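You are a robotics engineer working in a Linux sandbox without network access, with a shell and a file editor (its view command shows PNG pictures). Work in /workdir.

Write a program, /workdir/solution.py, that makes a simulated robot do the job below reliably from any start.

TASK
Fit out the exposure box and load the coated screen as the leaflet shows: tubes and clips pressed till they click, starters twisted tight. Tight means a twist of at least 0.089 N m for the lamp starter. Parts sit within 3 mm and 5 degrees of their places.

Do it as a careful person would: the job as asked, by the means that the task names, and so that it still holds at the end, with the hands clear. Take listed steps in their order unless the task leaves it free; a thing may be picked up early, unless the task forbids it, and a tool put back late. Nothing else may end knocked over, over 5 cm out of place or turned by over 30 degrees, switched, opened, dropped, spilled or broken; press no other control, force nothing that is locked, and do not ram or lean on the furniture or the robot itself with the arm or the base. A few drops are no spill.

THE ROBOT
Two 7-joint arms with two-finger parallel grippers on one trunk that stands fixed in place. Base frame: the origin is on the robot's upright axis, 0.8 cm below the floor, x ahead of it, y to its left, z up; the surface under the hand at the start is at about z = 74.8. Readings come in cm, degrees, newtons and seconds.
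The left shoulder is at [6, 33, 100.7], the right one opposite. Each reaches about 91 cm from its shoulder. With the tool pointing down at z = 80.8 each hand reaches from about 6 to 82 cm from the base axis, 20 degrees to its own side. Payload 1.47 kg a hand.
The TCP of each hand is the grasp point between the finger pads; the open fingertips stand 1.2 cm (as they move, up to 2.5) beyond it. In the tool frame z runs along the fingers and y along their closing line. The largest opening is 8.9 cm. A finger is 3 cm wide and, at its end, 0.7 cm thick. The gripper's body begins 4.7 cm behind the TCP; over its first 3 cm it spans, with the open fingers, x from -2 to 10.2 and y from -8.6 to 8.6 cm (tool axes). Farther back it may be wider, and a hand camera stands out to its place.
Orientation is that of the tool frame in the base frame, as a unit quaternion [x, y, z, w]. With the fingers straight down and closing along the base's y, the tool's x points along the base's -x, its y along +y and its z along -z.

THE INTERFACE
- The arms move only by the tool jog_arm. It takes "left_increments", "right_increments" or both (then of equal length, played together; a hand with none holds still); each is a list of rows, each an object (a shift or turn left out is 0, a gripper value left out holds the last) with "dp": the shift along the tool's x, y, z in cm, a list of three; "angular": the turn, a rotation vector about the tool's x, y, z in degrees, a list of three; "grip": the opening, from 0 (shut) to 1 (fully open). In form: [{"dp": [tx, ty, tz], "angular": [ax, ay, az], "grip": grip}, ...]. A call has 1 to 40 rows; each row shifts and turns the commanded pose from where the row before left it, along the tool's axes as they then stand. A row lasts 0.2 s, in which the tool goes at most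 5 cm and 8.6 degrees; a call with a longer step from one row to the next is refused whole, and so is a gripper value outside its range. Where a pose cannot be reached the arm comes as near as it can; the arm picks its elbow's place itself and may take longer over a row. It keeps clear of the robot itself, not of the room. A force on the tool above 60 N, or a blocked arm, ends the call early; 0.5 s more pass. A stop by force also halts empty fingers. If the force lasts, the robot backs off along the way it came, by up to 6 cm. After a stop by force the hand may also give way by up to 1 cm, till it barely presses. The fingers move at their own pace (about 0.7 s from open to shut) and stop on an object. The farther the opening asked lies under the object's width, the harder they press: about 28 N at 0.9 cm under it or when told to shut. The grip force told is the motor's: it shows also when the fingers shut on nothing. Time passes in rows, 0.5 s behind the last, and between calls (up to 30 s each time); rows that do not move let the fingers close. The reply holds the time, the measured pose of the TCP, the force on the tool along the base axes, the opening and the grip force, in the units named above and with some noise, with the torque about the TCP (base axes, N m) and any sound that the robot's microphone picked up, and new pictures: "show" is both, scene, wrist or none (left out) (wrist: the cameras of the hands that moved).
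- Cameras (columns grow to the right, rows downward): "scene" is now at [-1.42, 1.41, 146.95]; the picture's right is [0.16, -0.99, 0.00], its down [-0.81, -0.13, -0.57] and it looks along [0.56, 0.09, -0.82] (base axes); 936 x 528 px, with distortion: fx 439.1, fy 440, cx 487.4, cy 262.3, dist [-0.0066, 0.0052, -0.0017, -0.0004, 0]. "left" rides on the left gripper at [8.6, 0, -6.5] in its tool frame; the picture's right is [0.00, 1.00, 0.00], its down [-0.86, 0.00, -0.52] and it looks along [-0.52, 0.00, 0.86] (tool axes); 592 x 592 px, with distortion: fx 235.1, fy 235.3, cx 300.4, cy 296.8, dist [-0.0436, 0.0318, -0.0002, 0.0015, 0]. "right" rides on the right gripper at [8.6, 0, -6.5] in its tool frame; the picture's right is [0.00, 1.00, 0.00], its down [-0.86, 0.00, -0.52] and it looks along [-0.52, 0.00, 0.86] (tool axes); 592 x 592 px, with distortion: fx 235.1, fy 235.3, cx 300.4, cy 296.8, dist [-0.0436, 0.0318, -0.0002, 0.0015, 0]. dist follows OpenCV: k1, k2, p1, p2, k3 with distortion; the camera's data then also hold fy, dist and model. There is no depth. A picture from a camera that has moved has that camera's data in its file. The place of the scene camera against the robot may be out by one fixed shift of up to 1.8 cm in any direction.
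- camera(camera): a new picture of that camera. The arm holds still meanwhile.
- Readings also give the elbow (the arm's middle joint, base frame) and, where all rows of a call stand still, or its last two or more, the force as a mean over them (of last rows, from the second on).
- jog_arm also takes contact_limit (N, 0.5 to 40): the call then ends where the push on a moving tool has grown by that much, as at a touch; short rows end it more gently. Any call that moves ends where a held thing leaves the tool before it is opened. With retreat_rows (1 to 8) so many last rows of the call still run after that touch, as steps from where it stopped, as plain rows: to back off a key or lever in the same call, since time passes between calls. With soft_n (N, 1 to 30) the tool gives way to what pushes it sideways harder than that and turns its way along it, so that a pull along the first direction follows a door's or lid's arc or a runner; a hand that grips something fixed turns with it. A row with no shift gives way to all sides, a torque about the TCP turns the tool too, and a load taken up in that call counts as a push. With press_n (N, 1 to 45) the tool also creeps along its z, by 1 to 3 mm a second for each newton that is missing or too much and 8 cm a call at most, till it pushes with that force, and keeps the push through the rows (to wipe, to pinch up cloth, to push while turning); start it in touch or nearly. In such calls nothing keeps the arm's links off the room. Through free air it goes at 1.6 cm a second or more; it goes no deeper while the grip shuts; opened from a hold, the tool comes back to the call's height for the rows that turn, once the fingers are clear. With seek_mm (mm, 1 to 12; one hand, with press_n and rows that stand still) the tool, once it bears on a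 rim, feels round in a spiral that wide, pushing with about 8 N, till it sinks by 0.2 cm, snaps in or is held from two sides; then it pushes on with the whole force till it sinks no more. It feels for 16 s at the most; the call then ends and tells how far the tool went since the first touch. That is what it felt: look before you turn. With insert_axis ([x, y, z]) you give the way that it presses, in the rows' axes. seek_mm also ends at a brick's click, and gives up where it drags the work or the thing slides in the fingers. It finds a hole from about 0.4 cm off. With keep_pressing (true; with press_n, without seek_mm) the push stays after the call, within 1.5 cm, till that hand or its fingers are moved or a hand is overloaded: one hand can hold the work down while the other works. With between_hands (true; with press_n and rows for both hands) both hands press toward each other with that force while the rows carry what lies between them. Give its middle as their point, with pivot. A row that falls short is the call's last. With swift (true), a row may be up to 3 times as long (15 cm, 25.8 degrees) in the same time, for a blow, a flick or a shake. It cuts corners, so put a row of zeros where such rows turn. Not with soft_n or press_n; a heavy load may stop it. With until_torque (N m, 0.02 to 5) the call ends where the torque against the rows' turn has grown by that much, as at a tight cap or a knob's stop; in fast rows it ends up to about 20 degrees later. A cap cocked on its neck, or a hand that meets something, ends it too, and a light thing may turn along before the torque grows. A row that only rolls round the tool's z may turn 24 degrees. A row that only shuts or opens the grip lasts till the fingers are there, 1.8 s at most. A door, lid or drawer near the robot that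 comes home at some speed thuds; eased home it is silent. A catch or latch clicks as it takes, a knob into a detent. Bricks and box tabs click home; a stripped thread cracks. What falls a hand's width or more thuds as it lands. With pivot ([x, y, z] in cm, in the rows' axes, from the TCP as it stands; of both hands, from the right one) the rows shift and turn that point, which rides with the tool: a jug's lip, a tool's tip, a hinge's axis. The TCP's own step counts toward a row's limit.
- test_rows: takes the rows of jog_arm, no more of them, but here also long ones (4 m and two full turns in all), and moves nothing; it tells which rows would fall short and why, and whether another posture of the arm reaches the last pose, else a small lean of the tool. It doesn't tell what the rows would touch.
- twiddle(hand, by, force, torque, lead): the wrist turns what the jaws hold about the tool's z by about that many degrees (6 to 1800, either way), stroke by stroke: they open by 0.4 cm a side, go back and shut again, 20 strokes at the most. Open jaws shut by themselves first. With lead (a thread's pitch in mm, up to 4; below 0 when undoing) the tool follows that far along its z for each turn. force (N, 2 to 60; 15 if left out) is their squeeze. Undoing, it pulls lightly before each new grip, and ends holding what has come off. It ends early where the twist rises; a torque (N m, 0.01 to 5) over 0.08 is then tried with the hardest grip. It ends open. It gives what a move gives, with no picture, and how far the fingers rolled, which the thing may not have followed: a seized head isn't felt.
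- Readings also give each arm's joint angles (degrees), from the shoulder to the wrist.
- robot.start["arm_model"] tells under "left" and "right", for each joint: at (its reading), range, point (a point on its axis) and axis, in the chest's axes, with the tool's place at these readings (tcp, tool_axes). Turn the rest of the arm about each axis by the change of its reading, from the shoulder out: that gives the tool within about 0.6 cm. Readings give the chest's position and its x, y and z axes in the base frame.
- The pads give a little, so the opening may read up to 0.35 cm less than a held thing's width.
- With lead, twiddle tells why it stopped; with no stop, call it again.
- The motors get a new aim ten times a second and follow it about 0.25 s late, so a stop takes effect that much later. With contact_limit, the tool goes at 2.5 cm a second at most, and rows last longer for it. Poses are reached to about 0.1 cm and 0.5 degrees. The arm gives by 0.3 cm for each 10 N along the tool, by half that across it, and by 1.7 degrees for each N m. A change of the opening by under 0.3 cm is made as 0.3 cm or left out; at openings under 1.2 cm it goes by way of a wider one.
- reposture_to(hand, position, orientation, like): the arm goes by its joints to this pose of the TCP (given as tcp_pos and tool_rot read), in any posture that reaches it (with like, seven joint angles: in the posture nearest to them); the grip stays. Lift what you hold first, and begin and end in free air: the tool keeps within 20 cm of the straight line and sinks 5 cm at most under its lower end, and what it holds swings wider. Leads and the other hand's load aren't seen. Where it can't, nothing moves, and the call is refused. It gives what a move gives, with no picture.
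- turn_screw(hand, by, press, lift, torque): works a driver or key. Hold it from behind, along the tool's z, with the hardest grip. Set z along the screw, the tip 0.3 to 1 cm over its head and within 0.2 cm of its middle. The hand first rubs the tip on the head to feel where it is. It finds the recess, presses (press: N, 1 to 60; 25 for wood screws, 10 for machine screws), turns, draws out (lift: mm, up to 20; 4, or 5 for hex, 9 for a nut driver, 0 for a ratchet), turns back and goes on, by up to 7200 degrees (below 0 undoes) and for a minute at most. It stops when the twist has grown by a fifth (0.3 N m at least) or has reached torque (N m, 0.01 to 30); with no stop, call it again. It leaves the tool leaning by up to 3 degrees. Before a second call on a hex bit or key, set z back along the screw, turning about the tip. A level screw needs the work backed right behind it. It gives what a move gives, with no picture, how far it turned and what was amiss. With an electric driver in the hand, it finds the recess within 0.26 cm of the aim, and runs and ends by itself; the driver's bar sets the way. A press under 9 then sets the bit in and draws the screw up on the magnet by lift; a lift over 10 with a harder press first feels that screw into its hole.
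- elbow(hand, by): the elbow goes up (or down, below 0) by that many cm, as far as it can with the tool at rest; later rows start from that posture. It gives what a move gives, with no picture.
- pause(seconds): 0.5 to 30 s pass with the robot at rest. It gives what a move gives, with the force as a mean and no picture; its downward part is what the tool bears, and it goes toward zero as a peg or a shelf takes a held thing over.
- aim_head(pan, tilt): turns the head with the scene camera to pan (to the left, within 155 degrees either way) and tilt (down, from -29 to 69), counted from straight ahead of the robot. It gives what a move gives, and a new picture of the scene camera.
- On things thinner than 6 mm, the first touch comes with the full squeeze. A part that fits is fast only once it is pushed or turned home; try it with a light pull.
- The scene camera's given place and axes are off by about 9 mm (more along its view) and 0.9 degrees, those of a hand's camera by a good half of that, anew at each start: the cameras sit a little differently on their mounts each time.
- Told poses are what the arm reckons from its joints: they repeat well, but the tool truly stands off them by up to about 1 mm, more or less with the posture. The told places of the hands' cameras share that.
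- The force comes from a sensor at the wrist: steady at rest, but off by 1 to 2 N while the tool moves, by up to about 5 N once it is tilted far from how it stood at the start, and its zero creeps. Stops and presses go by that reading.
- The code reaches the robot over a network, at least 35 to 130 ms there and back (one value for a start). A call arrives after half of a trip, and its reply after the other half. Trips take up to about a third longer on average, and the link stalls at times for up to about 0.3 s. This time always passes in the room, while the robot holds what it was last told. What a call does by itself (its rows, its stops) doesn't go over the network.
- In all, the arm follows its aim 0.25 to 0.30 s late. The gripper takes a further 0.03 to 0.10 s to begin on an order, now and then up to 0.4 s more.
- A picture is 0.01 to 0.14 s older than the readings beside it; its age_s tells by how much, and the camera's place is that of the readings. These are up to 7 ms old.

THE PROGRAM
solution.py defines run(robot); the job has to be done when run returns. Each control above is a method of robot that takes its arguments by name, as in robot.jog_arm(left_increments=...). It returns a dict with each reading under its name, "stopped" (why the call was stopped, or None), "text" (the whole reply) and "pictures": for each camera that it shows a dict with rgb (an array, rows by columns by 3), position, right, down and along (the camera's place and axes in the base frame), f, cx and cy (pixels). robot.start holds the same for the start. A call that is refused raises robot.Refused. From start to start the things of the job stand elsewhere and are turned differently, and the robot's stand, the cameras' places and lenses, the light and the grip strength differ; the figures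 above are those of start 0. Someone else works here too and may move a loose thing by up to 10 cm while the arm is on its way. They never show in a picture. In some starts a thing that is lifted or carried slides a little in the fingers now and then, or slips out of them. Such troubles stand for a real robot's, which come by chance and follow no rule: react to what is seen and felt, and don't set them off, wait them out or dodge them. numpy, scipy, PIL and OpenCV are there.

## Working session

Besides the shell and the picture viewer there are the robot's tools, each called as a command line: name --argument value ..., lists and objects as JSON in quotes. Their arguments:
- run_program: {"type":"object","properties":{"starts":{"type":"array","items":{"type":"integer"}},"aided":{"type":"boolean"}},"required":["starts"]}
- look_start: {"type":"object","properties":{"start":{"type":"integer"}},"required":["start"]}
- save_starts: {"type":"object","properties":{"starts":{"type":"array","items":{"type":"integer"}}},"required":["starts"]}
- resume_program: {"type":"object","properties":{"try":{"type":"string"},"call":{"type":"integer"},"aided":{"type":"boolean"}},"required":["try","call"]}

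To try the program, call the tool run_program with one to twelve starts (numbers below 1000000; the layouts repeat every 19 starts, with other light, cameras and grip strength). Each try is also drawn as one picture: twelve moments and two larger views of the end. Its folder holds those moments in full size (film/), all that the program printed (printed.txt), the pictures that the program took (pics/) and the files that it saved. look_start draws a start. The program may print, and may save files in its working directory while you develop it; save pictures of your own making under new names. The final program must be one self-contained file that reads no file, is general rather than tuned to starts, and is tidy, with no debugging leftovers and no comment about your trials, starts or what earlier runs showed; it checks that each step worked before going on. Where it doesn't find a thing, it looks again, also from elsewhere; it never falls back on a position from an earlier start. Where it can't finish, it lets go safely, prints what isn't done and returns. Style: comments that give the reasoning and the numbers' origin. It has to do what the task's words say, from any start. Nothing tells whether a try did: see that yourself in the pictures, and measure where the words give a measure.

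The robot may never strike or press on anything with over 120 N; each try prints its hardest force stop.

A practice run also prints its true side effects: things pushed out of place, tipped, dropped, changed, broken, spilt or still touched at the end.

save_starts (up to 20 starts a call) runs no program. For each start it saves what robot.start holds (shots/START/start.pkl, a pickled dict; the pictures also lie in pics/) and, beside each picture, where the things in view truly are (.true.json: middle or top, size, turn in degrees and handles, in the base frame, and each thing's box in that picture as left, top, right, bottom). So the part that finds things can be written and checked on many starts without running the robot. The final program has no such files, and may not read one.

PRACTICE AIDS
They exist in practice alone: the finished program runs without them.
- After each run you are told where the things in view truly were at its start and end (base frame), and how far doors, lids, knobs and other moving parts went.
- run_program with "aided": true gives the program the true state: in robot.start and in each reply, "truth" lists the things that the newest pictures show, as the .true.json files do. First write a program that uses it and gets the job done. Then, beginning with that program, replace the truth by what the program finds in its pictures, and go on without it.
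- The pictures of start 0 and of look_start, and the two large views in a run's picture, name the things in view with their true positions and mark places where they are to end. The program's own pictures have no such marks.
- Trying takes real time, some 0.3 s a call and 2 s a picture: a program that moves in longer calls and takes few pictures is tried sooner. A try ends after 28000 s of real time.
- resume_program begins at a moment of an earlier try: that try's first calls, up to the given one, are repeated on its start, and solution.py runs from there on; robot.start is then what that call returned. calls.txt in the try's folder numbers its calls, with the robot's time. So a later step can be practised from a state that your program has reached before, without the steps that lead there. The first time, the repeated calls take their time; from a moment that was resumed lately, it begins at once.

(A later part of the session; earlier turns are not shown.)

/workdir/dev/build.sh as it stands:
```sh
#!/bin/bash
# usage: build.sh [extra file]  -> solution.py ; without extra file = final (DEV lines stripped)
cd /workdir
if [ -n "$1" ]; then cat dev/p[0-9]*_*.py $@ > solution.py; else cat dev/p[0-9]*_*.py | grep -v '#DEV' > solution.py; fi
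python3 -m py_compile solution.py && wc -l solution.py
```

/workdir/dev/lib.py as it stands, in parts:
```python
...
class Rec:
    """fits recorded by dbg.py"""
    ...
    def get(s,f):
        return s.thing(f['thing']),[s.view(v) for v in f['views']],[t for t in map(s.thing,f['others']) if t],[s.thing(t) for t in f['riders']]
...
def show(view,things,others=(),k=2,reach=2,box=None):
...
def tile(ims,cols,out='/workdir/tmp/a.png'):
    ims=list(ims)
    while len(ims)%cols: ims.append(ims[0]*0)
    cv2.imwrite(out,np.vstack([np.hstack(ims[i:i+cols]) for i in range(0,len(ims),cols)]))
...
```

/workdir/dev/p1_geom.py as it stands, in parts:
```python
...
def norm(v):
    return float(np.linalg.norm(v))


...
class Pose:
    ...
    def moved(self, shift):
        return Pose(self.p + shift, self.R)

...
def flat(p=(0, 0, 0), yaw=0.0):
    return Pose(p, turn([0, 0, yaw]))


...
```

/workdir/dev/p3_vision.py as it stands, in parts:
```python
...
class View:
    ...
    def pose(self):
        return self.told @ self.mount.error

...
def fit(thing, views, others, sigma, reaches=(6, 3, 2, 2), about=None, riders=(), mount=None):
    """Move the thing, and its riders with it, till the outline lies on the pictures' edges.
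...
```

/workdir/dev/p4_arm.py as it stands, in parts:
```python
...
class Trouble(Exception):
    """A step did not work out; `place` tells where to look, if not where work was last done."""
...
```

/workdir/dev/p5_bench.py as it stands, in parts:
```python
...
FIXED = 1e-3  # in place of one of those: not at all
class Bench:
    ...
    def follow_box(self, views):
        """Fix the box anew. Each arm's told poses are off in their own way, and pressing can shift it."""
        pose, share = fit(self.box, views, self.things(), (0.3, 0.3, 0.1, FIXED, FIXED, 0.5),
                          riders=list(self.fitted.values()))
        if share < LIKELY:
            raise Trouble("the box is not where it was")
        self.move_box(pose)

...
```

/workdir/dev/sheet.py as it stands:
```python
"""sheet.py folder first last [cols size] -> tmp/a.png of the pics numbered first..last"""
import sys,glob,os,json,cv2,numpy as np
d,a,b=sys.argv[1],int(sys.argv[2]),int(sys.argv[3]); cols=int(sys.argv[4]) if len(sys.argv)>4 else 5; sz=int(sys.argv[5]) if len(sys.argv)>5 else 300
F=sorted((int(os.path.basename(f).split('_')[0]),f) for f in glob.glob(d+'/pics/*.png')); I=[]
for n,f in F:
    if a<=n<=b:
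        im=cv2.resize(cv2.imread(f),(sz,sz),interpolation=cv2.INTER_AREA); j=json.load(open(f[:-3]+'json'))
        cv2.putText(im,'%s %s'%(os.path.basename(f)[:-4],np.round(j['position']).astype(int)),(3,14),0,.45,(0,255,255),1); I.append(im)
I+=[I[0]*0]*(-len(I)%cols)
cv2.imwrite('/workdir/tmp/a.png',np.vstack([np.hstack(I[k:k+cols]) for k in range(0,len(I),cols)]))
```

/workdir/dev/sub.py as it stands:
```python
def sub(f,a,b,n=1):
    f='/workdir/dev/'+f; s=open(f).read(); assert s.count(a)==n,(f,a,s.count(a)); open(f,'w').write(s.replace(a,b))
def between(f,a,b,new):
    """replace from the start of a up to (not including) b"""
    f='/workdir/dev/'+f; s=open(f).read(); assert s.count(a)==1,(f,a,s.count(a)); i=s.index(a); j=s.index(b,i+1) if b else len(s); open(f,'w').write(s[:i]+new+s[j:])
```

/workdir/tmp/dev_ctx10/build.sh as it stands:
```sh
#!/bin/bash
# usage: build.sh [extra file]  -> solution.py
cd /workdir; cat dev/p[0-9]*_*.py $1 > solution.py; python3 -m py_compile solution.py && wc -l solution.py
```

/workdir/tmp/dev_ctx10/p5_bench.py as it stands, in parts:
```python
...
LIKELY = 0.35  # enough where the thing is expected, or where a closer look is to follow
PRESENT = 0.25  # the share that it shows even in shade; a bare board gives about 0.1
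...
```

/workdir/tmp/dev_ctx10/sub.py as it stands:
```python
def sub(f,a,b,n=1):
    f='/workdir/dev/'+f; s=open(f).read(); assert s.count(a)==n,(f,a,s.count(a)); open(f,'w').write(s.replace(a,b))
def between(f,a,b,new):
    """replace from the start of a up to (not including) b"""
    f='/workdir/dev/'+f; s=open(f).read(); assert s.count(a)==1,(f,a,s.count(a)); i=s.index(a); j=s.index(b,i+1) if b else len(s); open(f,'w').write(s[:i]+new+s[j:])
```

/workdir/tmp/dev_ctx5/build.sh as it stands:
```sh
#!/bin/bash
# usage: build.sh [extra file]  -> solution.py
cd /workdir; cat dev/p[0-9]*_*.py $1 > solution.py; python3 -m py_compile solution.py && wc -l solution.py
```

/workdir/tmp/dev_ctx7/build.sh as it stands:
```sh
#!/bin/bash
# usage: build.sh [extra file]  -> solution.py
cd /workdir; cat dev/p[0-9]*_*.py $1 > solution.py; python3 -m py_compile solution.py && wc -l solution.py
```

run_program --starts '[156,163]' --aided true

```text
start 156: the program ran to its end; ended at 1789 s after 1025 calls; force stops 0; side effects: none; picture: runs/054_start156/film.png
truly, at the start (base frame, cm): exposure box middle [62.3, -2.3, 78.7], turned -12.0 degrees; acrylic pane middle [62.4, 35.8, 76.9], turned -99.0 degrees; coated screen middle [85.1, 32.1, 76.5], turned -99.0 degrees; pressure pad middle [71.5, -41.7, 78.2], turned -130.0 degrees; steel weight middle [61.3, -27.5, 78.5], turned 76.0 degrees; steel weight middle [59.3, -35.3, 78.5], turned 76.0 degrees; lamp tube middle [37.7, -32.5, 76.7], turned -104.0 degrees; lamp tube middle [42.3, -33.6, 76.7], turned -104.0 degrees; lamp tube middle [46.9, -34.7, 76.7], turned -104.0 degrees; lamp starter middle [55.5, -21.1, 76.2], turned 80.0 degrees; lamp starter middle [54.2, -30.3, 77.2], turned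 76.0 degrees; lamp starter middle [52.9, -35.5, 77.2], turned 76.0 degrees; pane clip middle [41.7, -18.6, 76.2], turned -63.0 degrees; pane clip middle [51.9, -48.7, 76.3], turned -94.0 degrees; pane clip middle [57.8, -42.8, 76.3], turned 76.0 degrees; pane clip middle [58.5, -60.7, 75.7], turned 40.0 degrees
truly, at the end (base frame, cm): exposure box middle [62.3, -2.3, 78.7], turned -12.0 degrees; acrylic pane middle [62.3, -2.3, 82.5], turned -12.0 degrees; coated screen middle [62.3, -2.4, 82.6], turned 168.0 degrees; pressure pad middle [62.2, -2.3, 84.4], turned 167.0 degrees; steel weight middle [70.1, -4.1, 87.8], turned 48.0 degrees; steel weight middle [54.5, -0.6, 87.8], turned 108.0 degrees; lamp tube middle [58.1, -7.7, 77.9], turned 168.0 degrees; lamp tube middle [59.3, -1.7, 77.9], turned 168.0 degrees; lamp tube middle [60.6, 4.4, 77.9], turned 168.0 degrees; lamp starter middle [75.5, 1.3, 78.6], turned -51.0 degrees; pane clip middle [75.7, 8.3, 82.4], turned 9.0 degrees; pane clip middle [48.8, -12.8, 82.4], turned -59.0 degrees; pane clip middle [54.2, 12.8, 82.4], turned 139.0 degrees; pane clip middle [70.3, -17.4, 82.4], turned 86.0 degrees; lamp board middle [53.9, -36.5, 75.6], turned -104.0 degrees
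Looking again, since the fingers did not close on the lamp starter.
Looking again, since no hand can take the lamp starter to its place.
Looking again, since the pane clip is not where it was.
All parts are fitted.
calls 1025 pics 145 time 1789 cpu 188

start 163: the program ran to its end; ended at 1478 s after 871 calls; force stops 0; side effects: none; picture: runs/054_start163/film.png
truly, at the start (base frame, cm): exposure box middle [46.9, 26.7, 77.0], turned -76.0 degrees; acrylic pane middle [30.6, 61.9, 75.2], turned -75.0 degrees; coated screen middle [52.8, 67.8, 74.8], turned -75.0 degrees; pressure pad middle [79.0, -3.4, 76.4], turned -111.0 degrees; steel weight middle [58.9, 7.9, 76.8], turned -173.0 degrees; steel weight middle [61.8, -3.0, 76.8], turned 104.0 degrees; lamp tube middle [41.5, -10.9, 75.0], turned -76.0 degrees; lamp tube middle [46.0, -9.7, 75.0], turned -76.0 degrees; lamp tube middle [50.6, -8.5, 75.0], turned -76.0 degrees; lamp starter middle [53.5, 4.1, 75.5], turned 104.0 degrees; lamp starter middle [53.0, -2.0, 74.8], turned 27.0 degrees; lamp starter middle [56.2, -6.3, 75.5], turned 104.0 degrees; pane clip middle [66.3, -11.7, 74.6], turned -157.0 degrees; pane clip middle [47.6, -24.6, 74.4], turned 70.0 degrees; pane clip middle [60.2, -17.4, 74.6], turned 69.0 degrees; pane clip middle [67.7, -31.2, 74.0], turned -167.0 degrees
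truly, at the end (base frame, cm): exposure box middle [46.9, 26.7, 77.0], turned -76.0 degrees; acrylic pane middle [46.8, 26.6, 80.8], turned -76.0 degrees; coated screen middle [46.8, 26.6, 80.9], turned 104.0 degrees; pressure pad middle [46.8, 26.6, 82.7], turned -76.0 degrees; steel weight middle [44.8, 34.4, 86.1], turned -128.0 degrees; steel weight middle [48.7, 18.9, 86.1], turned 119.0 degrees; lamp tube middle [52.1, 31.1, 76.2], turned -76.0 degrees; lamp tube middle [40.1, 28.1, 76.2], turned 104.0 degrees; lamp starter middle [49.9, 14.9, 76.9], turned 74.0 degrees; lamp starter middle [55.9, 16.4, 76.9], turned -52.0 degrees; lamp starter middle [43.9, 13.3, 76.9], turned 89.0 degrees; pane clip middle [31.4, 34.1, 80.8], turned -67.0 degrees; pane clip middle [56.8, 40.6, 80.8], turned 81.0 degrees; pane clip middle [62.3, 19.3, 80.8], turned 127.0 degrees; pane clip middle [36.9, 12.8, 80.8], turned -107.0 degrees; pane board middle [39.7, 64.3, 73.4], turned -75.0 degrees
Looking again, since the box is not where it was.
All parts are fitted.
calls 871 pics 114 time 1478 cpu 99
```

```bash
cd /workdir; cp -r runs/054_start1* data/; dev/build.sh; grep -h "STOPPED\|TROUBLE" runs/054_start156/log.txt runs/054_start163/log.txt | cut -c1-130; grep -h -A3 "push_home" runs/054_start156/log.txt | grep -v "press\|--" | cut -c1-110 | head -30; grep "fit exposure box" runs/054_start163/log.txt | awk '{for(i=1;i<=NF;i++) if($i=="share" && $(i+1)<0.6) print}' | cut -c1-140
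```

```text
2053 solution.py
[375 583 p40]      TROUBLE the fingers did not close on the lamp starter
[667 1200 p96]   TROUBLE the pane clip is not where it was
[699 1263 p103]     STOPPED jog_arm  it sank and bears again, or is held from two sides; the commanded pos
[818 1457 p115]     STOPPED jog_arm  it sank and bears again, or is held from two sides; the commanded pos
[850 1524 p117]   STOPPED jog_arm  the force on the tool changed by as much as was asked; the commanded 
[551 937 p65]     STOPPED jog_arm  it sank and bears again, or is held from two sides; the commanded pos
[655 1108 p77]     STOPPED jog_arm  it sank and bears again, or is held from two sides; the commanded pos
[677 1148 p81]   TROUBLE the box is not where it was
[82 170 p19]    push_home right P[59.39 -1.64 80.95]
[90 180 p19]      => 0.10 F [ 0.  -0.3 16.1] click False
[91 184 p19]     heard: snap
[139 245 p23]    push_home right P[60.66  4.41 80.96]
[148 256 p23]      => 0.06 F [-0.7 -1.  17.8] click False
[149 260 p23]     heard: snap
[196 320 p27]    push_home right P[58.13 -7.69 80.98]
[204 330 p27]      => 0.04 F [-1.4 -0.6 16.8] click False
[205 334 p27]     heard: snap
[647 1161 p94]    push_home right P[ 48.73 -12.84  84.46]
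[652 1167 p94]      => 0.10 F [-1.7 -1.4 17.1] click False
[655 1179 p94]     heard: snap
[700 1264 p103]    push_home right P[54.23 12.72 84.44]
[706 1271 p103]      => 0.19 F [ 1.2  1.5 16.4] click False
[709 1283 p103]     heard: snap
[747 1338 p107]    push_home right P[ 70.31 -17.38  84.53]
[751 1342 p107]      => 0.12 F [ 0.4   0.2  17.19] click False
[754 1354 p107]     heard: snap
[819 1458 p115]    push_home left P[75.66  8.26 84.82]
[825 1466 p115]      => 0.16 F [-0.8 -0.5 16.5] click False
[828 1477 p115]     heard: snap
[542 923 p64]   fit exposure box 1 step [-0.18  0.01 -0.02 -0.   -0.   -0.02] share 0.57 err [-0.23 -0.03  0.02]
[544 926 p65]   fit exposure box 2 step [-0.01  0.03 -0.04 -0.   -0.   -0.1 ] share 0.59 err [-0.24  0.   -0.02]
[677 1148 p81]   fit exposure box 1 step [ 0.14 -0.02 -0.02 -0.   -0.   -0.42] share 0.33 err [-0.08 -0.1  -0.05]
[720 1238 p90]   fit exposure box 1 step [ 0.14  0.09 -0.03 -0.   -0.   -0.16] share 0.36 err [-0.08 -0.09 -0.06]
[722 1242 p91]   fit exposure box 2 step [ 0.01  0.03 -0.01  0.    0.    0.14] share 0.41 err [-0.07 -0.06 -0.06]
[752 1279 p93]    fit exposure box 2 step [-0.03  0.04 -0.02  0.    0.    0.21] share 0.49 err [-0.1  -0.02 -0.08]
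```

```bash
cd /workdir; cmp solution.py tmp/solution_053.py && echo same; grep -n "SURE\b.*=\|^LIKELY\|^PRESENT" dev/p3_vision.py; n=$(grep -n "TROUBLE the box" data/054_start163/log.txt | cut -d: -f1); sed -n "$((n-4)),$((n+3))p" data/054_start163/log.txt | cut -c1-170; cat dev/pic.py; grep -n "class Rec" -A22 dev/lib.py; python3 - <<'E'
import re
T=[(int(l.split()[0]),float(l.split()[1])) for l in open('/workdir/data/053_start156/calls.txt')]
d=[(n,round(t-T[i][1],1)) for i,(n,t) in enumerate(T[1:])]
run=[]
for n,x in d:
    if 3.6<x<4.6: run.append((n,x))
    else:
        if len(run)>1: print(run,'then',(n,x))
        run=[]
E
```

```text
same
6:SURE = 0.45  # share of its outline that a thing shows in fair light; look-alikes stay under it
7:LIKELY = 0.35  # enough where the thing is expected, or where a closer look is to follow
8:PRESENT = 0.25  # the share that it shows even in shade; a bare board gives about 0.1
[674 1134 p80]   => True WEIGHT coated screen 3.3 w 2.48
[674 1134 p80]  place opt(left c1.4 lean0 op4.1 [46.61 26.68 79.77]) P[0.  0.  0.5]
[677 1148 p81]   in hand coated screen step [-0.04 -0.02  0.13] [ 0.4 -0.1  0.1] share 0.83 was err [-0.02  0.02  0.08] now err [-0.01  0.05 -0.01]
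[677 1148 p81]   fit exposure box 1 step [ 0.14 -0.02 -0.02 -0.   -0.   -0.42] share 0.33 err [-0.08 -0.1  -0.05]
[677 1148 p81]   TROUBLE the box is not where it was
[677 1148 p81]  empty_hands
[677 1148 p81]   set_down opt(left c0.2 lean0 op4.1 [52.73 67.76 73.64])
[680 1163 p82]    in hand coated screen step [-0.   -0.02 -0.01] [-0.2 -0.2 -0.1] share 0.79 was err [-0.05  0.01 -0.04] tilt 1 now err [-0.07 -0.01 -0.05] tilt 1
"""pic.py run box k cols n1 n2 ... : pictures by p-number, with the last fit made on each drawn in"""
import sys; sys.path.insert(0,'/workdir/dev')
from lib import *
box=list(map(int,sys.argv[1].split(','))); k=float(sys.argv[2]); cols=int(sys.argv[3]); ims=[]
for a in sys.argv[4:]:
    if '_' in a: R=Rec(a); continue
    n=int(a); F=[f for f in R.fits if f['views'] and f['views'][-1][0]==n and f['who']!='review']
    G=[f for f in F if f['who']!='follow_box'] or F
    if G:
        f=max(G,key=lambda f:f['result'][2]); t,V,O,Ri=R.get(f); im=show(V[-1],[t.at(Pose(*f['result'][:2]))],O+Ri,k,box=box)
    else: im=show(loadview(R.pics[n-1]),[],k=k,box=box)
    im=np.ascontiguousarray(im); cv2.putText(im,a,(3,14),0,0.5,(0,255,255),1); ims.append(im)
tile(ims,cols)
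86:class Rec:
87-    """fits recorded by dbg.py"""
88-    def __init__(s,run):
89-        s.dir=run if os.path.isdir(run) else _d+'/../data/'+run
90-        s.fits=pickle.load(open(s.dir+'/fits.pkl','rb'))
91-        s.pics=sorted((g[:-4] for g in glob.glob(s.dir+'/pics/*.png') if '/000_' not in g),key=lambda g:int(os.path.basename(g).split('_')[0]))
92-    def thing(s,t):
93-        K=dict(KINDS,leaflet=LEAFLET); return K[t[0]].at(Pose(t[1],t[2])) if t[0] else None
94-    def view(s,v):
95-        i,w,p,R,hand=v; m=Mount(); m.error=Pose(p,R); view=loadview(s.pics[i-1],m,w); view.tool=Pose(*hand[0][1:])
96-        view.hand=[Thing(gripper(w),view.tool)]+[s.thing(t) for t in hand[1:]]; view.path=s.pics[i-1]; return view
97-    def get(s,f):
98-        return s.thing(f['thing']),[s.view(v) for v in f['views']],[t for t in map(s.thing,f['others']) if t],[s.thing(t) for t in f['riders']]
99-def terr(f,thing):
100-    T=f['truth']; c=thing.pose(thing.hull.middle); C=[t for t in T if t['name']==thing.kind.name]
101-    return min((c-t['centre'] for t in C),key=norm) if C else np.full(3,np.nan)
102-def show(view,things,others=(),k=2,reach=2,box=None):
103-    im=cv2.resize(view.rgb[...,::-1].astype(np.uint8),None,fx=k,fy=k,interpolation=cv2.INTER_CUBIC)
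104-    for t in things:
105-        l,n,p=outline(t,view,list(others)+list(things))
106-        if not len(l): continue
107-        px=view.project(t.pose(l)); off,cl=find_edges(view,px,n,p,reach)
108-        for q,nn,o,c in zip(px,n,off,cl):
[(429, 4.0), (430, 4.0), (431, 4.0)] then (432, 1.1)
[(468, 4.0), (469, 4.0), (470, 4.0)] then (471, 1.2)
[(510, 4.0), (511, 4.0), (512, 4.0)] then (513, 1.2)
[(581, 4.0), (582, 4.0), (583, 4.0)] then (584, 1.1)
```

```bash
cd /workdir; n=$(grep -n "TROUBLE the fingers" data/054_start156/log.txt | cut -d: -f1); sed -n "$((n-12)),$((n+110))p" data/054_start156/log.txt | grep -v "fit \(steel\|pane\|press\|coated\|acry\|expo\)\| press " | cut -c1-210 | head -50; sed -n '/^def outline/,/^def fit_in_hand/p' dev/p3_vision.py
```

```text
[329 514 p38]   close_on left lamp starter@[44.99  2.49 95.44] 
[330 515 p38]    => w 2.08 F [ 0.9 -1.   0.4] j [  50.   -3.  -36.  137.   79.   63. -129.]
[332 518 p38]  place opt(left c7.0 lean24 op3.7 [75.54  1.3  78.67]) P[12.2  6.2  3.9]
[336 532 p39]   in hand lamp starter step [-0.33  0.01  0.55] [-0.1  0.3 -0. ] share 0.50 was err [-0.19 -0.06  0.28] tilt 3 now err [-0.26 -0.09 -0.36] tilt 3
[338 536 p40]   in hand lamp starter step [-0.  0. -0.] [-0. -0. -0.] share 0.27 was err [-0.23 -0.08 -0.45] tilt 3 now err [-0.23 -0.08 -0.45] tilt 3
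[342 540 p40]   seat_starter left P[75.32  1.2  82.64]
[348 547 p40]     => 0.14 F [0.5  0.6  4.71] click False
[370 573 p40]    wind_back left P[75.25  1.22 82.78]
[373 581 p40]     close_on left lamp starter@[75.53  1.3  78.86] 
[375 583 p40]      TROUBLE the fingers did not close on the lamp starter
[375 583 p40]  empty_hands
[375 583 p40]  look_again lamp starter
[382 606 p43]   review  
[382 606 p43]    find lamp starter 0 [0.84 0.56 0.52 0.42 0.38 0.38 0.33]
[382 606 p43]    => scr[85.1 32.1 75.4] pan[62.4 35.9 75.4] pad[ 71.5 -41.7  75.5] cli[ 41.7 -18.9  75.4] cli[ 51.9 -48.6  75.4] cli[ 58.5 -60.6  74.8] cli[ 57.8 -42.8  75.5] wei[ 61.1 -27.7  75.4] wei[ 59.3 -3
[416 695 p57]   review  
[416 695 p57]    find lamp starter 1 [0.98 0.91 0.8  0.79 0.74 0.61 0.55]
[416 695 p57]    fit lamp starter 10 step [ 0.   -0.   -0.01  0.6   0.21  0.38] share 0.80 err [-0.03 -0.03  0.05] tilt 76
[416 695 p57]    => scr[85.1 32.1 75.4] pan[62.4 35.9 75.4] pad[ 71.5 -41.7  75.4] cli[ 41.6 -18.9  75.4] cli[ 51.9 -48.6  75.4] cli[ 58.5 -60.6  74.8] cli[ 57.7 -42.8  75.4] wei[ 61.3 -27.5  75.5] wei[ 59.3 -3
[416 695 p57]  empty_hands
[416 695 p57]  look_again lamp starter
[423 748 p60]   review  
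def outline(thing, view, others):
    """The borders in a view: points in the thing's frame, their outward normals in the picture, paints."""
    points, tangent, out, paint = borders(thing, view.pose.p, 1 / view.focal[0], {thing, *others, *view.hand})
    here = view.project(points)
    along = unit(view.project(points + 0.02 * tangent) - here)
    normal = np.c_[-along[:, 1], along[:, 0]]
    normal *= np.sign((normal * (view.project(points + 0.02 * out) - here)).sum(1))[:, None]
    shown = view.shows(here)
    return thing.pose.local(points[shown]), normal[shown], paint[shown]


def find_edges(view, pixels, normal, paint, reach):
    """Along each normal: how far off the edge lies (pixels), and how clear it is (0 to 1).

    The paint's likeness picks the edge. The step in plain colour then fixes it to a fraction
    of a pixel, since ratios lean toward the darker side. Samples lie half a pixel apart, and a
    fall is taken over 3 pixels, the width of a blurred edge."""
    steps = np.arange(-reach - 3, reach + 3.01, 0.5)
    line = pixels[:, None] + steps[:, None] * normal[:, None]
    along = np.c_[-normal[:, 1], normal[:, 0]][:, None]
    fall = np.zeros((len(pixels), len(steps) - 12))
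    for p in np.unique(paint):
        for look in (WHITE, STEEL) if p == SHINY else (p,):
            profile = sum(view.likeness(look, (line + k * along)[paint == p]) for k in (-1, 0, 1)) / 3
            fall[paint == p] = np.maximum(fall[paint == p], profile[:, 3:-9] - profile[:, 9:-3])
    # Among edges that are all plain, the nearer one wins rather than the stronger.
    best = np.argmax(np.minimum(fall, 0.8 + 0.1 * fall) * np.exp(-0.5 * (steps[6:-6] / reach) ** 2), 1)
    rows = np.arange(len(best))
    clear = np.clip((fall[rows, best] - 0.08) / 0.25, 0, 1)  # the pictures' grain alone gives up to 0.08
    colour = sum(sample(view.soft, line + k * along) for k in (-0.8, 0, 0.8))
    near = colour[rows[:, None], best[:, None] + np.arange(13)]
    step = unit(near[:, 10] - near[:, 2])
    slope = ((near[:, 2:] - near[:, :-2]) * step[:, None]).sum(2)
    top = 2 + np.argmax(slope[:, 2:-2], 1)
    a, b, c = (slope[rows, top + k] for k in (-2, 0, 2))
    fine = np.clip((a - c) / np.minimum(2 * (a - 2 * b + c), -1e-6), -0.5, 0.5)  # the top of a parabola
    return steps[best + 1 + top] + fine, clear


def fit(thing, views, others, sigma, reaches=(6, 3, 2, 2), about=None, riders=(), mount=None):
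    """Move the thing, and its riders with it, till the outline lies on the pictures' edges.

    sigma tells how far it may be off: shifts (cm) and turns (degrees), in the frame `about` if one is
    given. Each round looks for edges within the next of `reaches`, in pixels.
    With `mount`, that camera's error is solved for as well, from the thing and the finger pads.
    Returns the thing's new pose and the share of its outline that was found there."""
    about = about or Pose(thing.pose.p)
    basis = np.kron(np.eye(2), about.R) * np.asarray(sigma, float)
    others = [t for t in others if t is not thing and t not in riders]
    first_error = mount.error if mount else None
    x = np.zeros(12 if mount else 6)
    pose, share = thing.pose, 0.0

    def poses(x):
        return thing.pose.nudged(basis @ x[:6], about.p), first_error.nudged(MOUNT_SIGMA * x[6:]) if mount else None

    def misses(x):
        moved, error = poses(x)
        eyes = {view: view.told @ error for view in views if view.mount is mount}
        return np.concatenate([((v.project(points if fixed else moved(points), eyes.get(v)) - edge) * normal).sum(1)
                               for v, fixed, points, normal, edge, _ in found])

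    for reach in reaches:
        group = [t.at(pose @ thing.pose.inv() @ t.pose) for t in (thing, *riders)]
        found, worth = [], []
        for view in views:
            for seen in group + (view.hand if view.mount is mount else []):
                fixed = seen not in group
                local, normal, paint = outline(seen, view, [] if fixed else others + group)
                if len(local):
                    points = seen.pose(local)
                    pixels = view.project(points)
                    off, clear = find_edges(view, pixels, normal, paint, reach)
                    found.append((view, fixed, points if fixed else pose.local(points), normal,
                                  pixels + off[:, None] * normal, clear))
                    # Points of one outline share their errors, so each counts less the more there are.
                    worth.append(clear * (4 / len(views) if fixed else 2) / np.sqrt(len(clear)))
        if sum(len(f[2]) for f in found) < 8:
            return pose, 0.0
        clear = np.concatenate([f[5] for f in found])
        miss = misses(x)
        slopes = np.array([misses(x + 1e-3 * e) - miss for e in np.eye(len(x))]).T / 1e-3
        step = np.zeros(len(x))
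        for scale in (0.7, 0.5, 0.35, 0.25, 0.25):  # false edges lose their weight bit by bit
            weight = np.concatenate(worth) / (1 + ((miss + slopes @ step) / (scale * reach)) ** 2) ** 2
            step = -np.linalg.solve(slopes.T @ (slopes * weight[:, None]) + np.eye(len(x)),
                                    slopes.T @ (weight * miss) + x)
        x += step
        share = float(np.mean(clear * (np.abs(miss + slopes @ step) < 1.0)))
        pose, error = poses(x)
        if mount:
            mount.error = error
    return pose, share


def fit_in_hand(part, tool, view, others, suspect):
```

```bash
cd /workdir; export OMP_NUM_THREADS=1 OPENBLAS_NUM_THREADS=1; cat > tmp/t163.py <<'E'
import sys; sys.path.insert(0,'/workdir/dev')
from lib import *
R=Rec('054_start163'); ims=[]
for f in R.fits:
    if f['who']=='follow_box' and f['result'][2]<0.45:
        t,V,O,Ri=R.get(f); ims.append(show(V[-1],[t]+Ri,O,1.4))
tile(ims[:2],2)
S=[]; rng=np.random.default_rng(0); W=[]
for d in sorted(glob.glob('/workdir/data/0[345]*/fits.pkl')):
    if int(d.split('/')[3][:3])<39: continue
    R=Rec(os.path.dirname(d)); F=[f for f in R.fits if f['who']=='follow_box']
    S+=[(round(f['result'][2],2),d.split('/')[3],f['n']) for f in F]
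    for f in [F[k] for k in rng.choice(len(F),4)]:
        try: t,V,O,Ri=R.get(f)
        except Exception: continue
        sh=flat(yaw=rng.uniform(0,360))([rng.uniform(0.7,5),0,0]); t0=t.pose
        for x in [t]+Ri: x.pose=x.pose.moved(sh)
        p,s=fit(t,V,O,(0.3,0.3,0.1,FIXED,FIXED,0.5),riders=Ri); W.append((s,norm(p.p-t.pose.p),norm(p.p-t0.p),norm(sh)))
print(len(S),sorted(S)[:14])
W=np.array(W); W=W[W[:,2]>0.4]; print(len(W),[(th,int((W[:,0]>th).sum()),int(((W[:,0]>th)&(W[:,1]<0.25)).sum())) for th in(.2,.25,.3,.35,.45)])
E
timeout 550 python3 tmp/t163.py
```

```text
1747 [(0.33, '054_start163', 677), (0.36, '043_start101', 954), (0.36, '054_start163', 720), (0.37, '042_start61', 173), (0.38, '039_start75', 651), (0.39, '042_start61', 175), (0.4, '042_start71', 287), (0.4, '043_start100', 789), (0.41, '039_start75', 649), (0.41, '039_start75', 682), (0.41, '042_start71', 285), (0.41, '054_start163', 722), (0.42, '039_start70', 778), (0.42, '043_start100', 759)]
183 [(0.2, 31, 11), (0.25, 22, 7), (0.3, 17, 5), (0.35, 13, 4), (0.45, 6, 1)]
```

View /workdir/tmp/a.png

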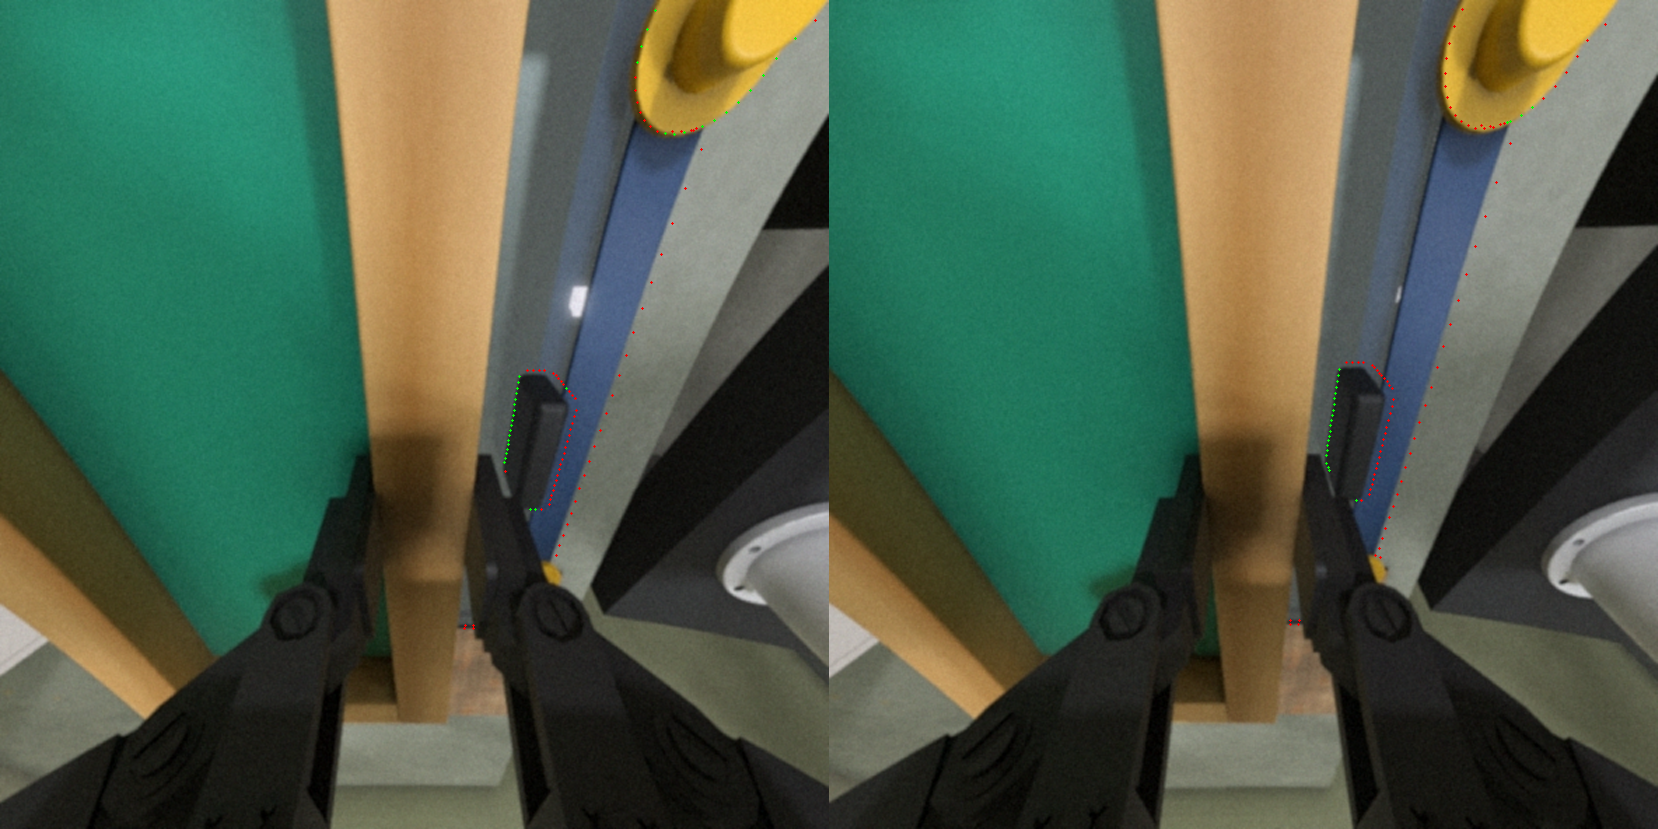

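```bash
cd /workdir; python3 dev/sheet.py data/053_start156 642 867 7 270; python3 - <<'E'
T=[(int(l.split()[0]),float(l.split()[1]),l.split()[3]) for l in open('/workdir/data/053_start156/calls.txt')]
print(' '.join('%d:%.1f%s'%(n,t-T[i][1],'' if k=='jog_arm' else k[0]) for i,(n,t,k) in enumerate(T[1:]) if (t-T[i][1]>1.55 or k!='jog_arm') and n>33))
E
```

```text
35:23.1 36:1.0e 37:4.4 40:2.8 50:1.6 51:3.6 53:2.5 91:4.2 94:2.8 104:1.6 105:3.6 107:2.7 129:3.9 132:2.8 141:1.6 142:4.0 144:2.6 181:4.0 185:8.7 188:2.2 199:1.8 200:3.1 202:3.4 234:6.7 237:2.2 246:1.6 247:4.4 249:3.3 278:6.3 279:1.3e 282:2.5 287:1.6 292:1.6 293:3.0 295:5.3 296:2.1e 297:3.1 299:2.0 303:5.0 304:1.3e 305:6.5 306:1.2e 308:3.4 340:4.7 341:1.4e 343:2.0 344:2.4 346:2.1 350:1.9 356:5.8 357:1.6 359:7.6 360:5.6 362:2.0 364:2.2 367:2.0 391:2.0 393:9.6 394:1.2e 395:2.9 398:2.7 409:1.6 410:3.3 412:1.9 429:4.0 430:4.0 431:4.0 436:4.6 439:2.8 450:1.6 451:5.1 453:2.1 455:1.7 460:3.3 468:4.0 469:4.0 470:4.0 476:8.0 479:3.0 490:1.6 491:4.4 493:1.9 510:4.0 511:4.0 512:4.0 517:6.6 518:7.9 521:2.8 531:1.6 532:4.0 534:1.8 548:2.1 550:1.6 551:1.6 563:3.0 565:1.8 576:17.8 581:4.0 582:4.0 583:4.0 591:7.2 593:2.0 594:2.6 596:3.4 606:11.2 610:3.8 612:2.1 613:2.7 615:3.6 624:1.6 626:6.8 628:2.1 658:2.0 660:6.4 661:4.2 666:2.1 668:1.6 672:1.6 673:3.4 675:1.9 700:2.1 702:4.0 705:1.6 711:1.6 717:3.2 719:2.0 721:1.6 735:2.0 737:5.1 746:1.6 752:2.9 753:5.1 755:4.8 757:5.2 759:22.7 760:7.2 762:8.8 765:2.3 767:5.1 769:3.0 771:3.3 773:2.6 775:2.5 776:1.3e 777:5.4 779:8.7 781:1.1e 783:2.2 785:4.4 787:3.0 789:3.2 791:2.6 793:24.4 795:1.6 802:1.6 807:1.6 808:2.7 810:2.0 827:2.0 829:5.8 831:8.6 834:2.2 836:8.9
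```

View /workdir/tmp/a.png

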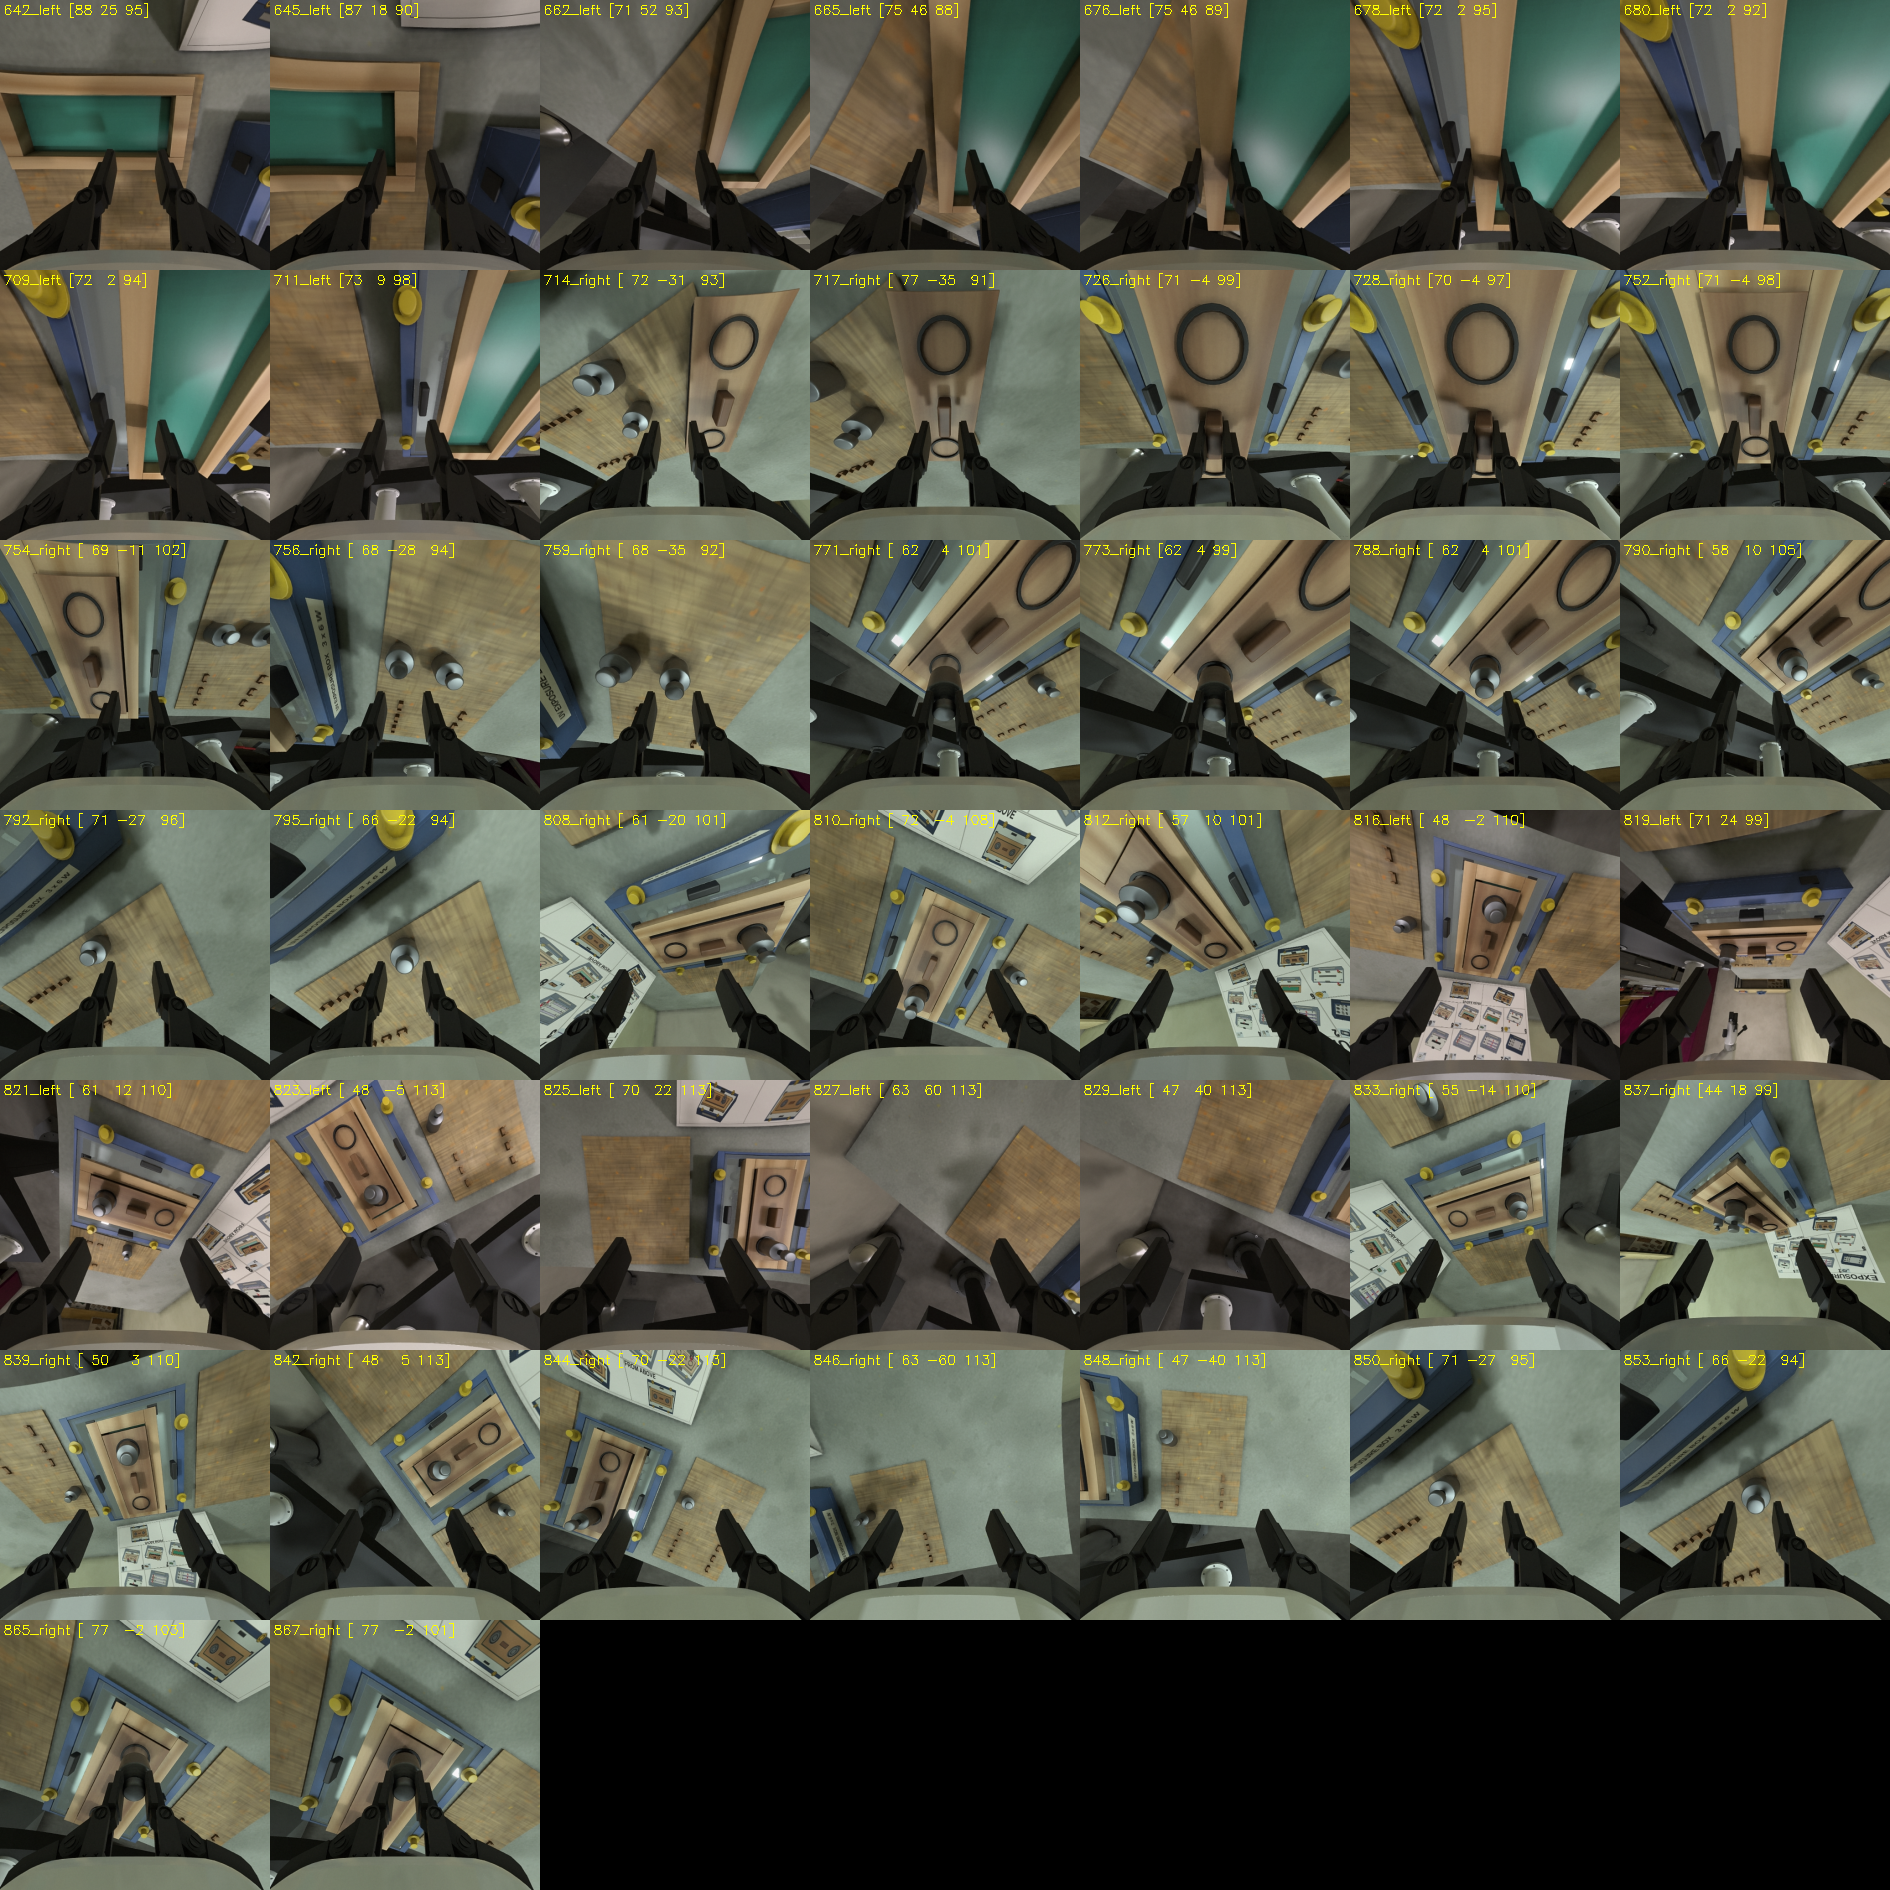

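```bash
cd /workdir/dev; python3 - <<'E'
from sub import *
sub('p5_bench.py','''        if share < LIKELY:
            raise Trouble("the box is not where it was")''','''        if share < PRESENT:  # the held screen leaves only a sliver of it in view
            raise Trouble("the box is not where it was")''')
E
cd ..; cat > solution.py <<'E'
def run(robot):
    s = robot.start
    print(s.get("stopped"), s["left_force"], s["right_force"], s["left_tcp_pos"], s["right_tcp_pos"])
E
```

```text
(no output)
```

resume_program --try "runs/053_start156" --call 431

```text
start 156: the program ran to its end; ended at 679 s after 0 calls; force stops 0; side effects: ex clip1 is still touched; picture: runs/055_start156/film.png
truly, at the start (base frame, cm): exposure box middle [62.3, -2.3, 78.7], turned -12.0 degrees; acrylic pane middle [62.4, 35.8, 76.9], turned -99.0 degrees; coated screen middle [85.1, 32.1, 76.5], turned -99.0 degrees; pressure pad middle [71.5, -41.7, 78.2], turned -130.0 degrees; steel weight middle [61.3, -27.5, 78.5], turned 76.0 degrees; steel weight middle [59.3, -35.3, 78.5], turned 76.0 degrees; lamp tube middle [37.7, -32.5, 76.7], turned -104.0 degrees; lamp tube middle [42.3, -33.6, 76.7], turned -104.0 degrees; lamp tube middle [46.9, -34.7, 76.7], turned -104.0 degrees; lamp starter middle [55.5, -21.1, 76.2], turned 80.0 degrees; lamp starter middle [54.2, -30.3, 77.2], turned 76.0 degrees; lamp starter middle [52.9, -35.5, 77.2], turned 76.0 degrees; pane clip middle [41.7, -18.6, 76.2], turned -63.0 degrees; pane clip middle [51.9, -48.7, 76.3], turned -94.0 degrees; pane clip middle [57.8, -42.8, 76.3], turned 76.0 degrees; pane clip middle [58.5, -60.7, 75.7], turned 40.0 degrees
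truly, at the end (base frame, cm): exposure box middle [62.3, -2.3, 78.7], turned -12.0 degrees; acrylic pane middle [62.3, -2.4, 82.5], turned -12.0 degrees; coated screen middle [85.1, 32.1, 76.5], turned -99.0 degrees; pressure pad middle [71.5, -41.7, 78.2], turned -130.0 degrees; steel weight middle [61.3, -27.5, 78.5], turned 76.0 degrees; steel weight middle [59.3, -35.3, 78.5], turned 76.0 degrees; lamp tube middle [60.6, 4.4, 77.9], turned 168.0 degrees; lamp tube middle [59.3, -1.7, 77.9], turned 168.0 degrees; lamp tube middle [58.1, -7.7, 77.9], turned 168.0 degrees; lamp starter middle [75.5, 1.3, 78.6], turned -62.0 degrees; lamp starter middle [74.2, -4.8, 78.6], turned 109.0 degrees; lamp starter middle [72.9, -10.9, 78.6], turned -25.0 degrees; pane clip middle [41.7, -18.6, 76.2], turned -63.0 degrees; pane clip middle [70.3, -17.4, 82.4], turned -58.0 degrees; pane clip middle [57.8, -42.8, 76.3], turned 76.0 degrees; pane clip middle [58.5, -60.7, 75.7], turned 40.0 degrees
None [0.3, -0.7, 0.5] [2.1, 0.5, 13.9] [28.58, 55.6, 106.13] [70.45, -17.35, 84.42]
```

resume_program --try "runs/053_start156" --call 583

```text
start 156: the program ran to its end; ended at 917 s after 0 calls; force stops 0; side effects: ex clip0 is still touched; picture: runs/056_start156/film.png
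truly, at the start (base frame, cm): exposure box middle [62.3, -2.3, 78.7], turned -12.0 degrees; acrylic pane middle [62.4, 35.8, 76.9], turned -99.0 degrees; coated screen middle [85.1, 32.1, 76.5], turned -99.0 degrees; pressure pad middle [71.5, -41.7, 78.2], turned -130.0 degrees; steel weight middle [61.3, -27.5, 78.5], turned 76.0 degrees; steel weight middle [59.3, -35.3, 78.5], turned 76.0 degrees; lamp tube middle [37.7, -32.5, 76.7], turned -104.0 degrees; lamp tube middle [42.3, -33.6, 76.7], turned -104.0 degrees; lamp tube middle [46.9, -34.7, 76.7], turned -104.0 degrees; lamp starter middle [55.5, -21.1, 76.2], turned 80.0 degrees; lamp starter middle [54.2, -30.3, 77.2], turned 76.0 degrees; lamp starter middle [52.9, -35.5, 77.2], turned 76.0 degrees; pane clip middle [41.7, -18.6, 76.2], turned -63.0 degrees; pane clip middle [51.9, -48.7, 76.3], turned -94.0 degrees; pane clip middle [57.8, -42.8, 76.3], turned 76.0 degrees; pane clip middle [58.5, -60.7, 75.7], turned 40.0 degrees
truly, at the end (base frame, cm): exposure box middle [62.3, -2.3, 78.7], turned -12.0 degrees; acrylic pane middle [62.3, -2.4, 82.5], turned -12.0 degrees; coated screen middle [85.1, 32.1, 76.5], turned -99.0 degrees; pressure pad middle [71.5, -41.7, 78.2], turned -130.0 degrees; steel weight middle [61.3, -27.5, 78.5], turned 76.0 degrees; steel weight middle [59.3, -35.3, 78.5], turned 76.0 degrees; lamp tube middle [60.6, 4.4, 77.9], turned 168.0 degrees; lamp tube middle [59.3, -1.7, 77.9], turned 168.0 degrees; lamp tube middle [58.0, -7.7, 77.9], turned 168.0 degrees; lamp starter middle [75.5, 1.3, 78.6], turned -62.0 degrees; lamp starter middle [74.2, -4.8, 78.6], turned 109.0 degrees; lamp starter middle [72.9, -10.9, 78.6], turned -25.0 degrees; pane clip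 middle [75.7, 8.3, 82.4], turned 11.0 degrees; pane clip middle [70.3, -17.4, 82.4], turned -58.0 degrees; pane clip middle [54.2, 12.8, 82.4], turned 159.0 degrees; pane clip middle [48.8, -12.8, 82.4], turned 86.0 degrees
None [1.6, -1.7, 5.1] [-0.6, -0.2, 0.1] [75.73, 8.29, 84.67] [28.49, -55.56, 105.99]
```

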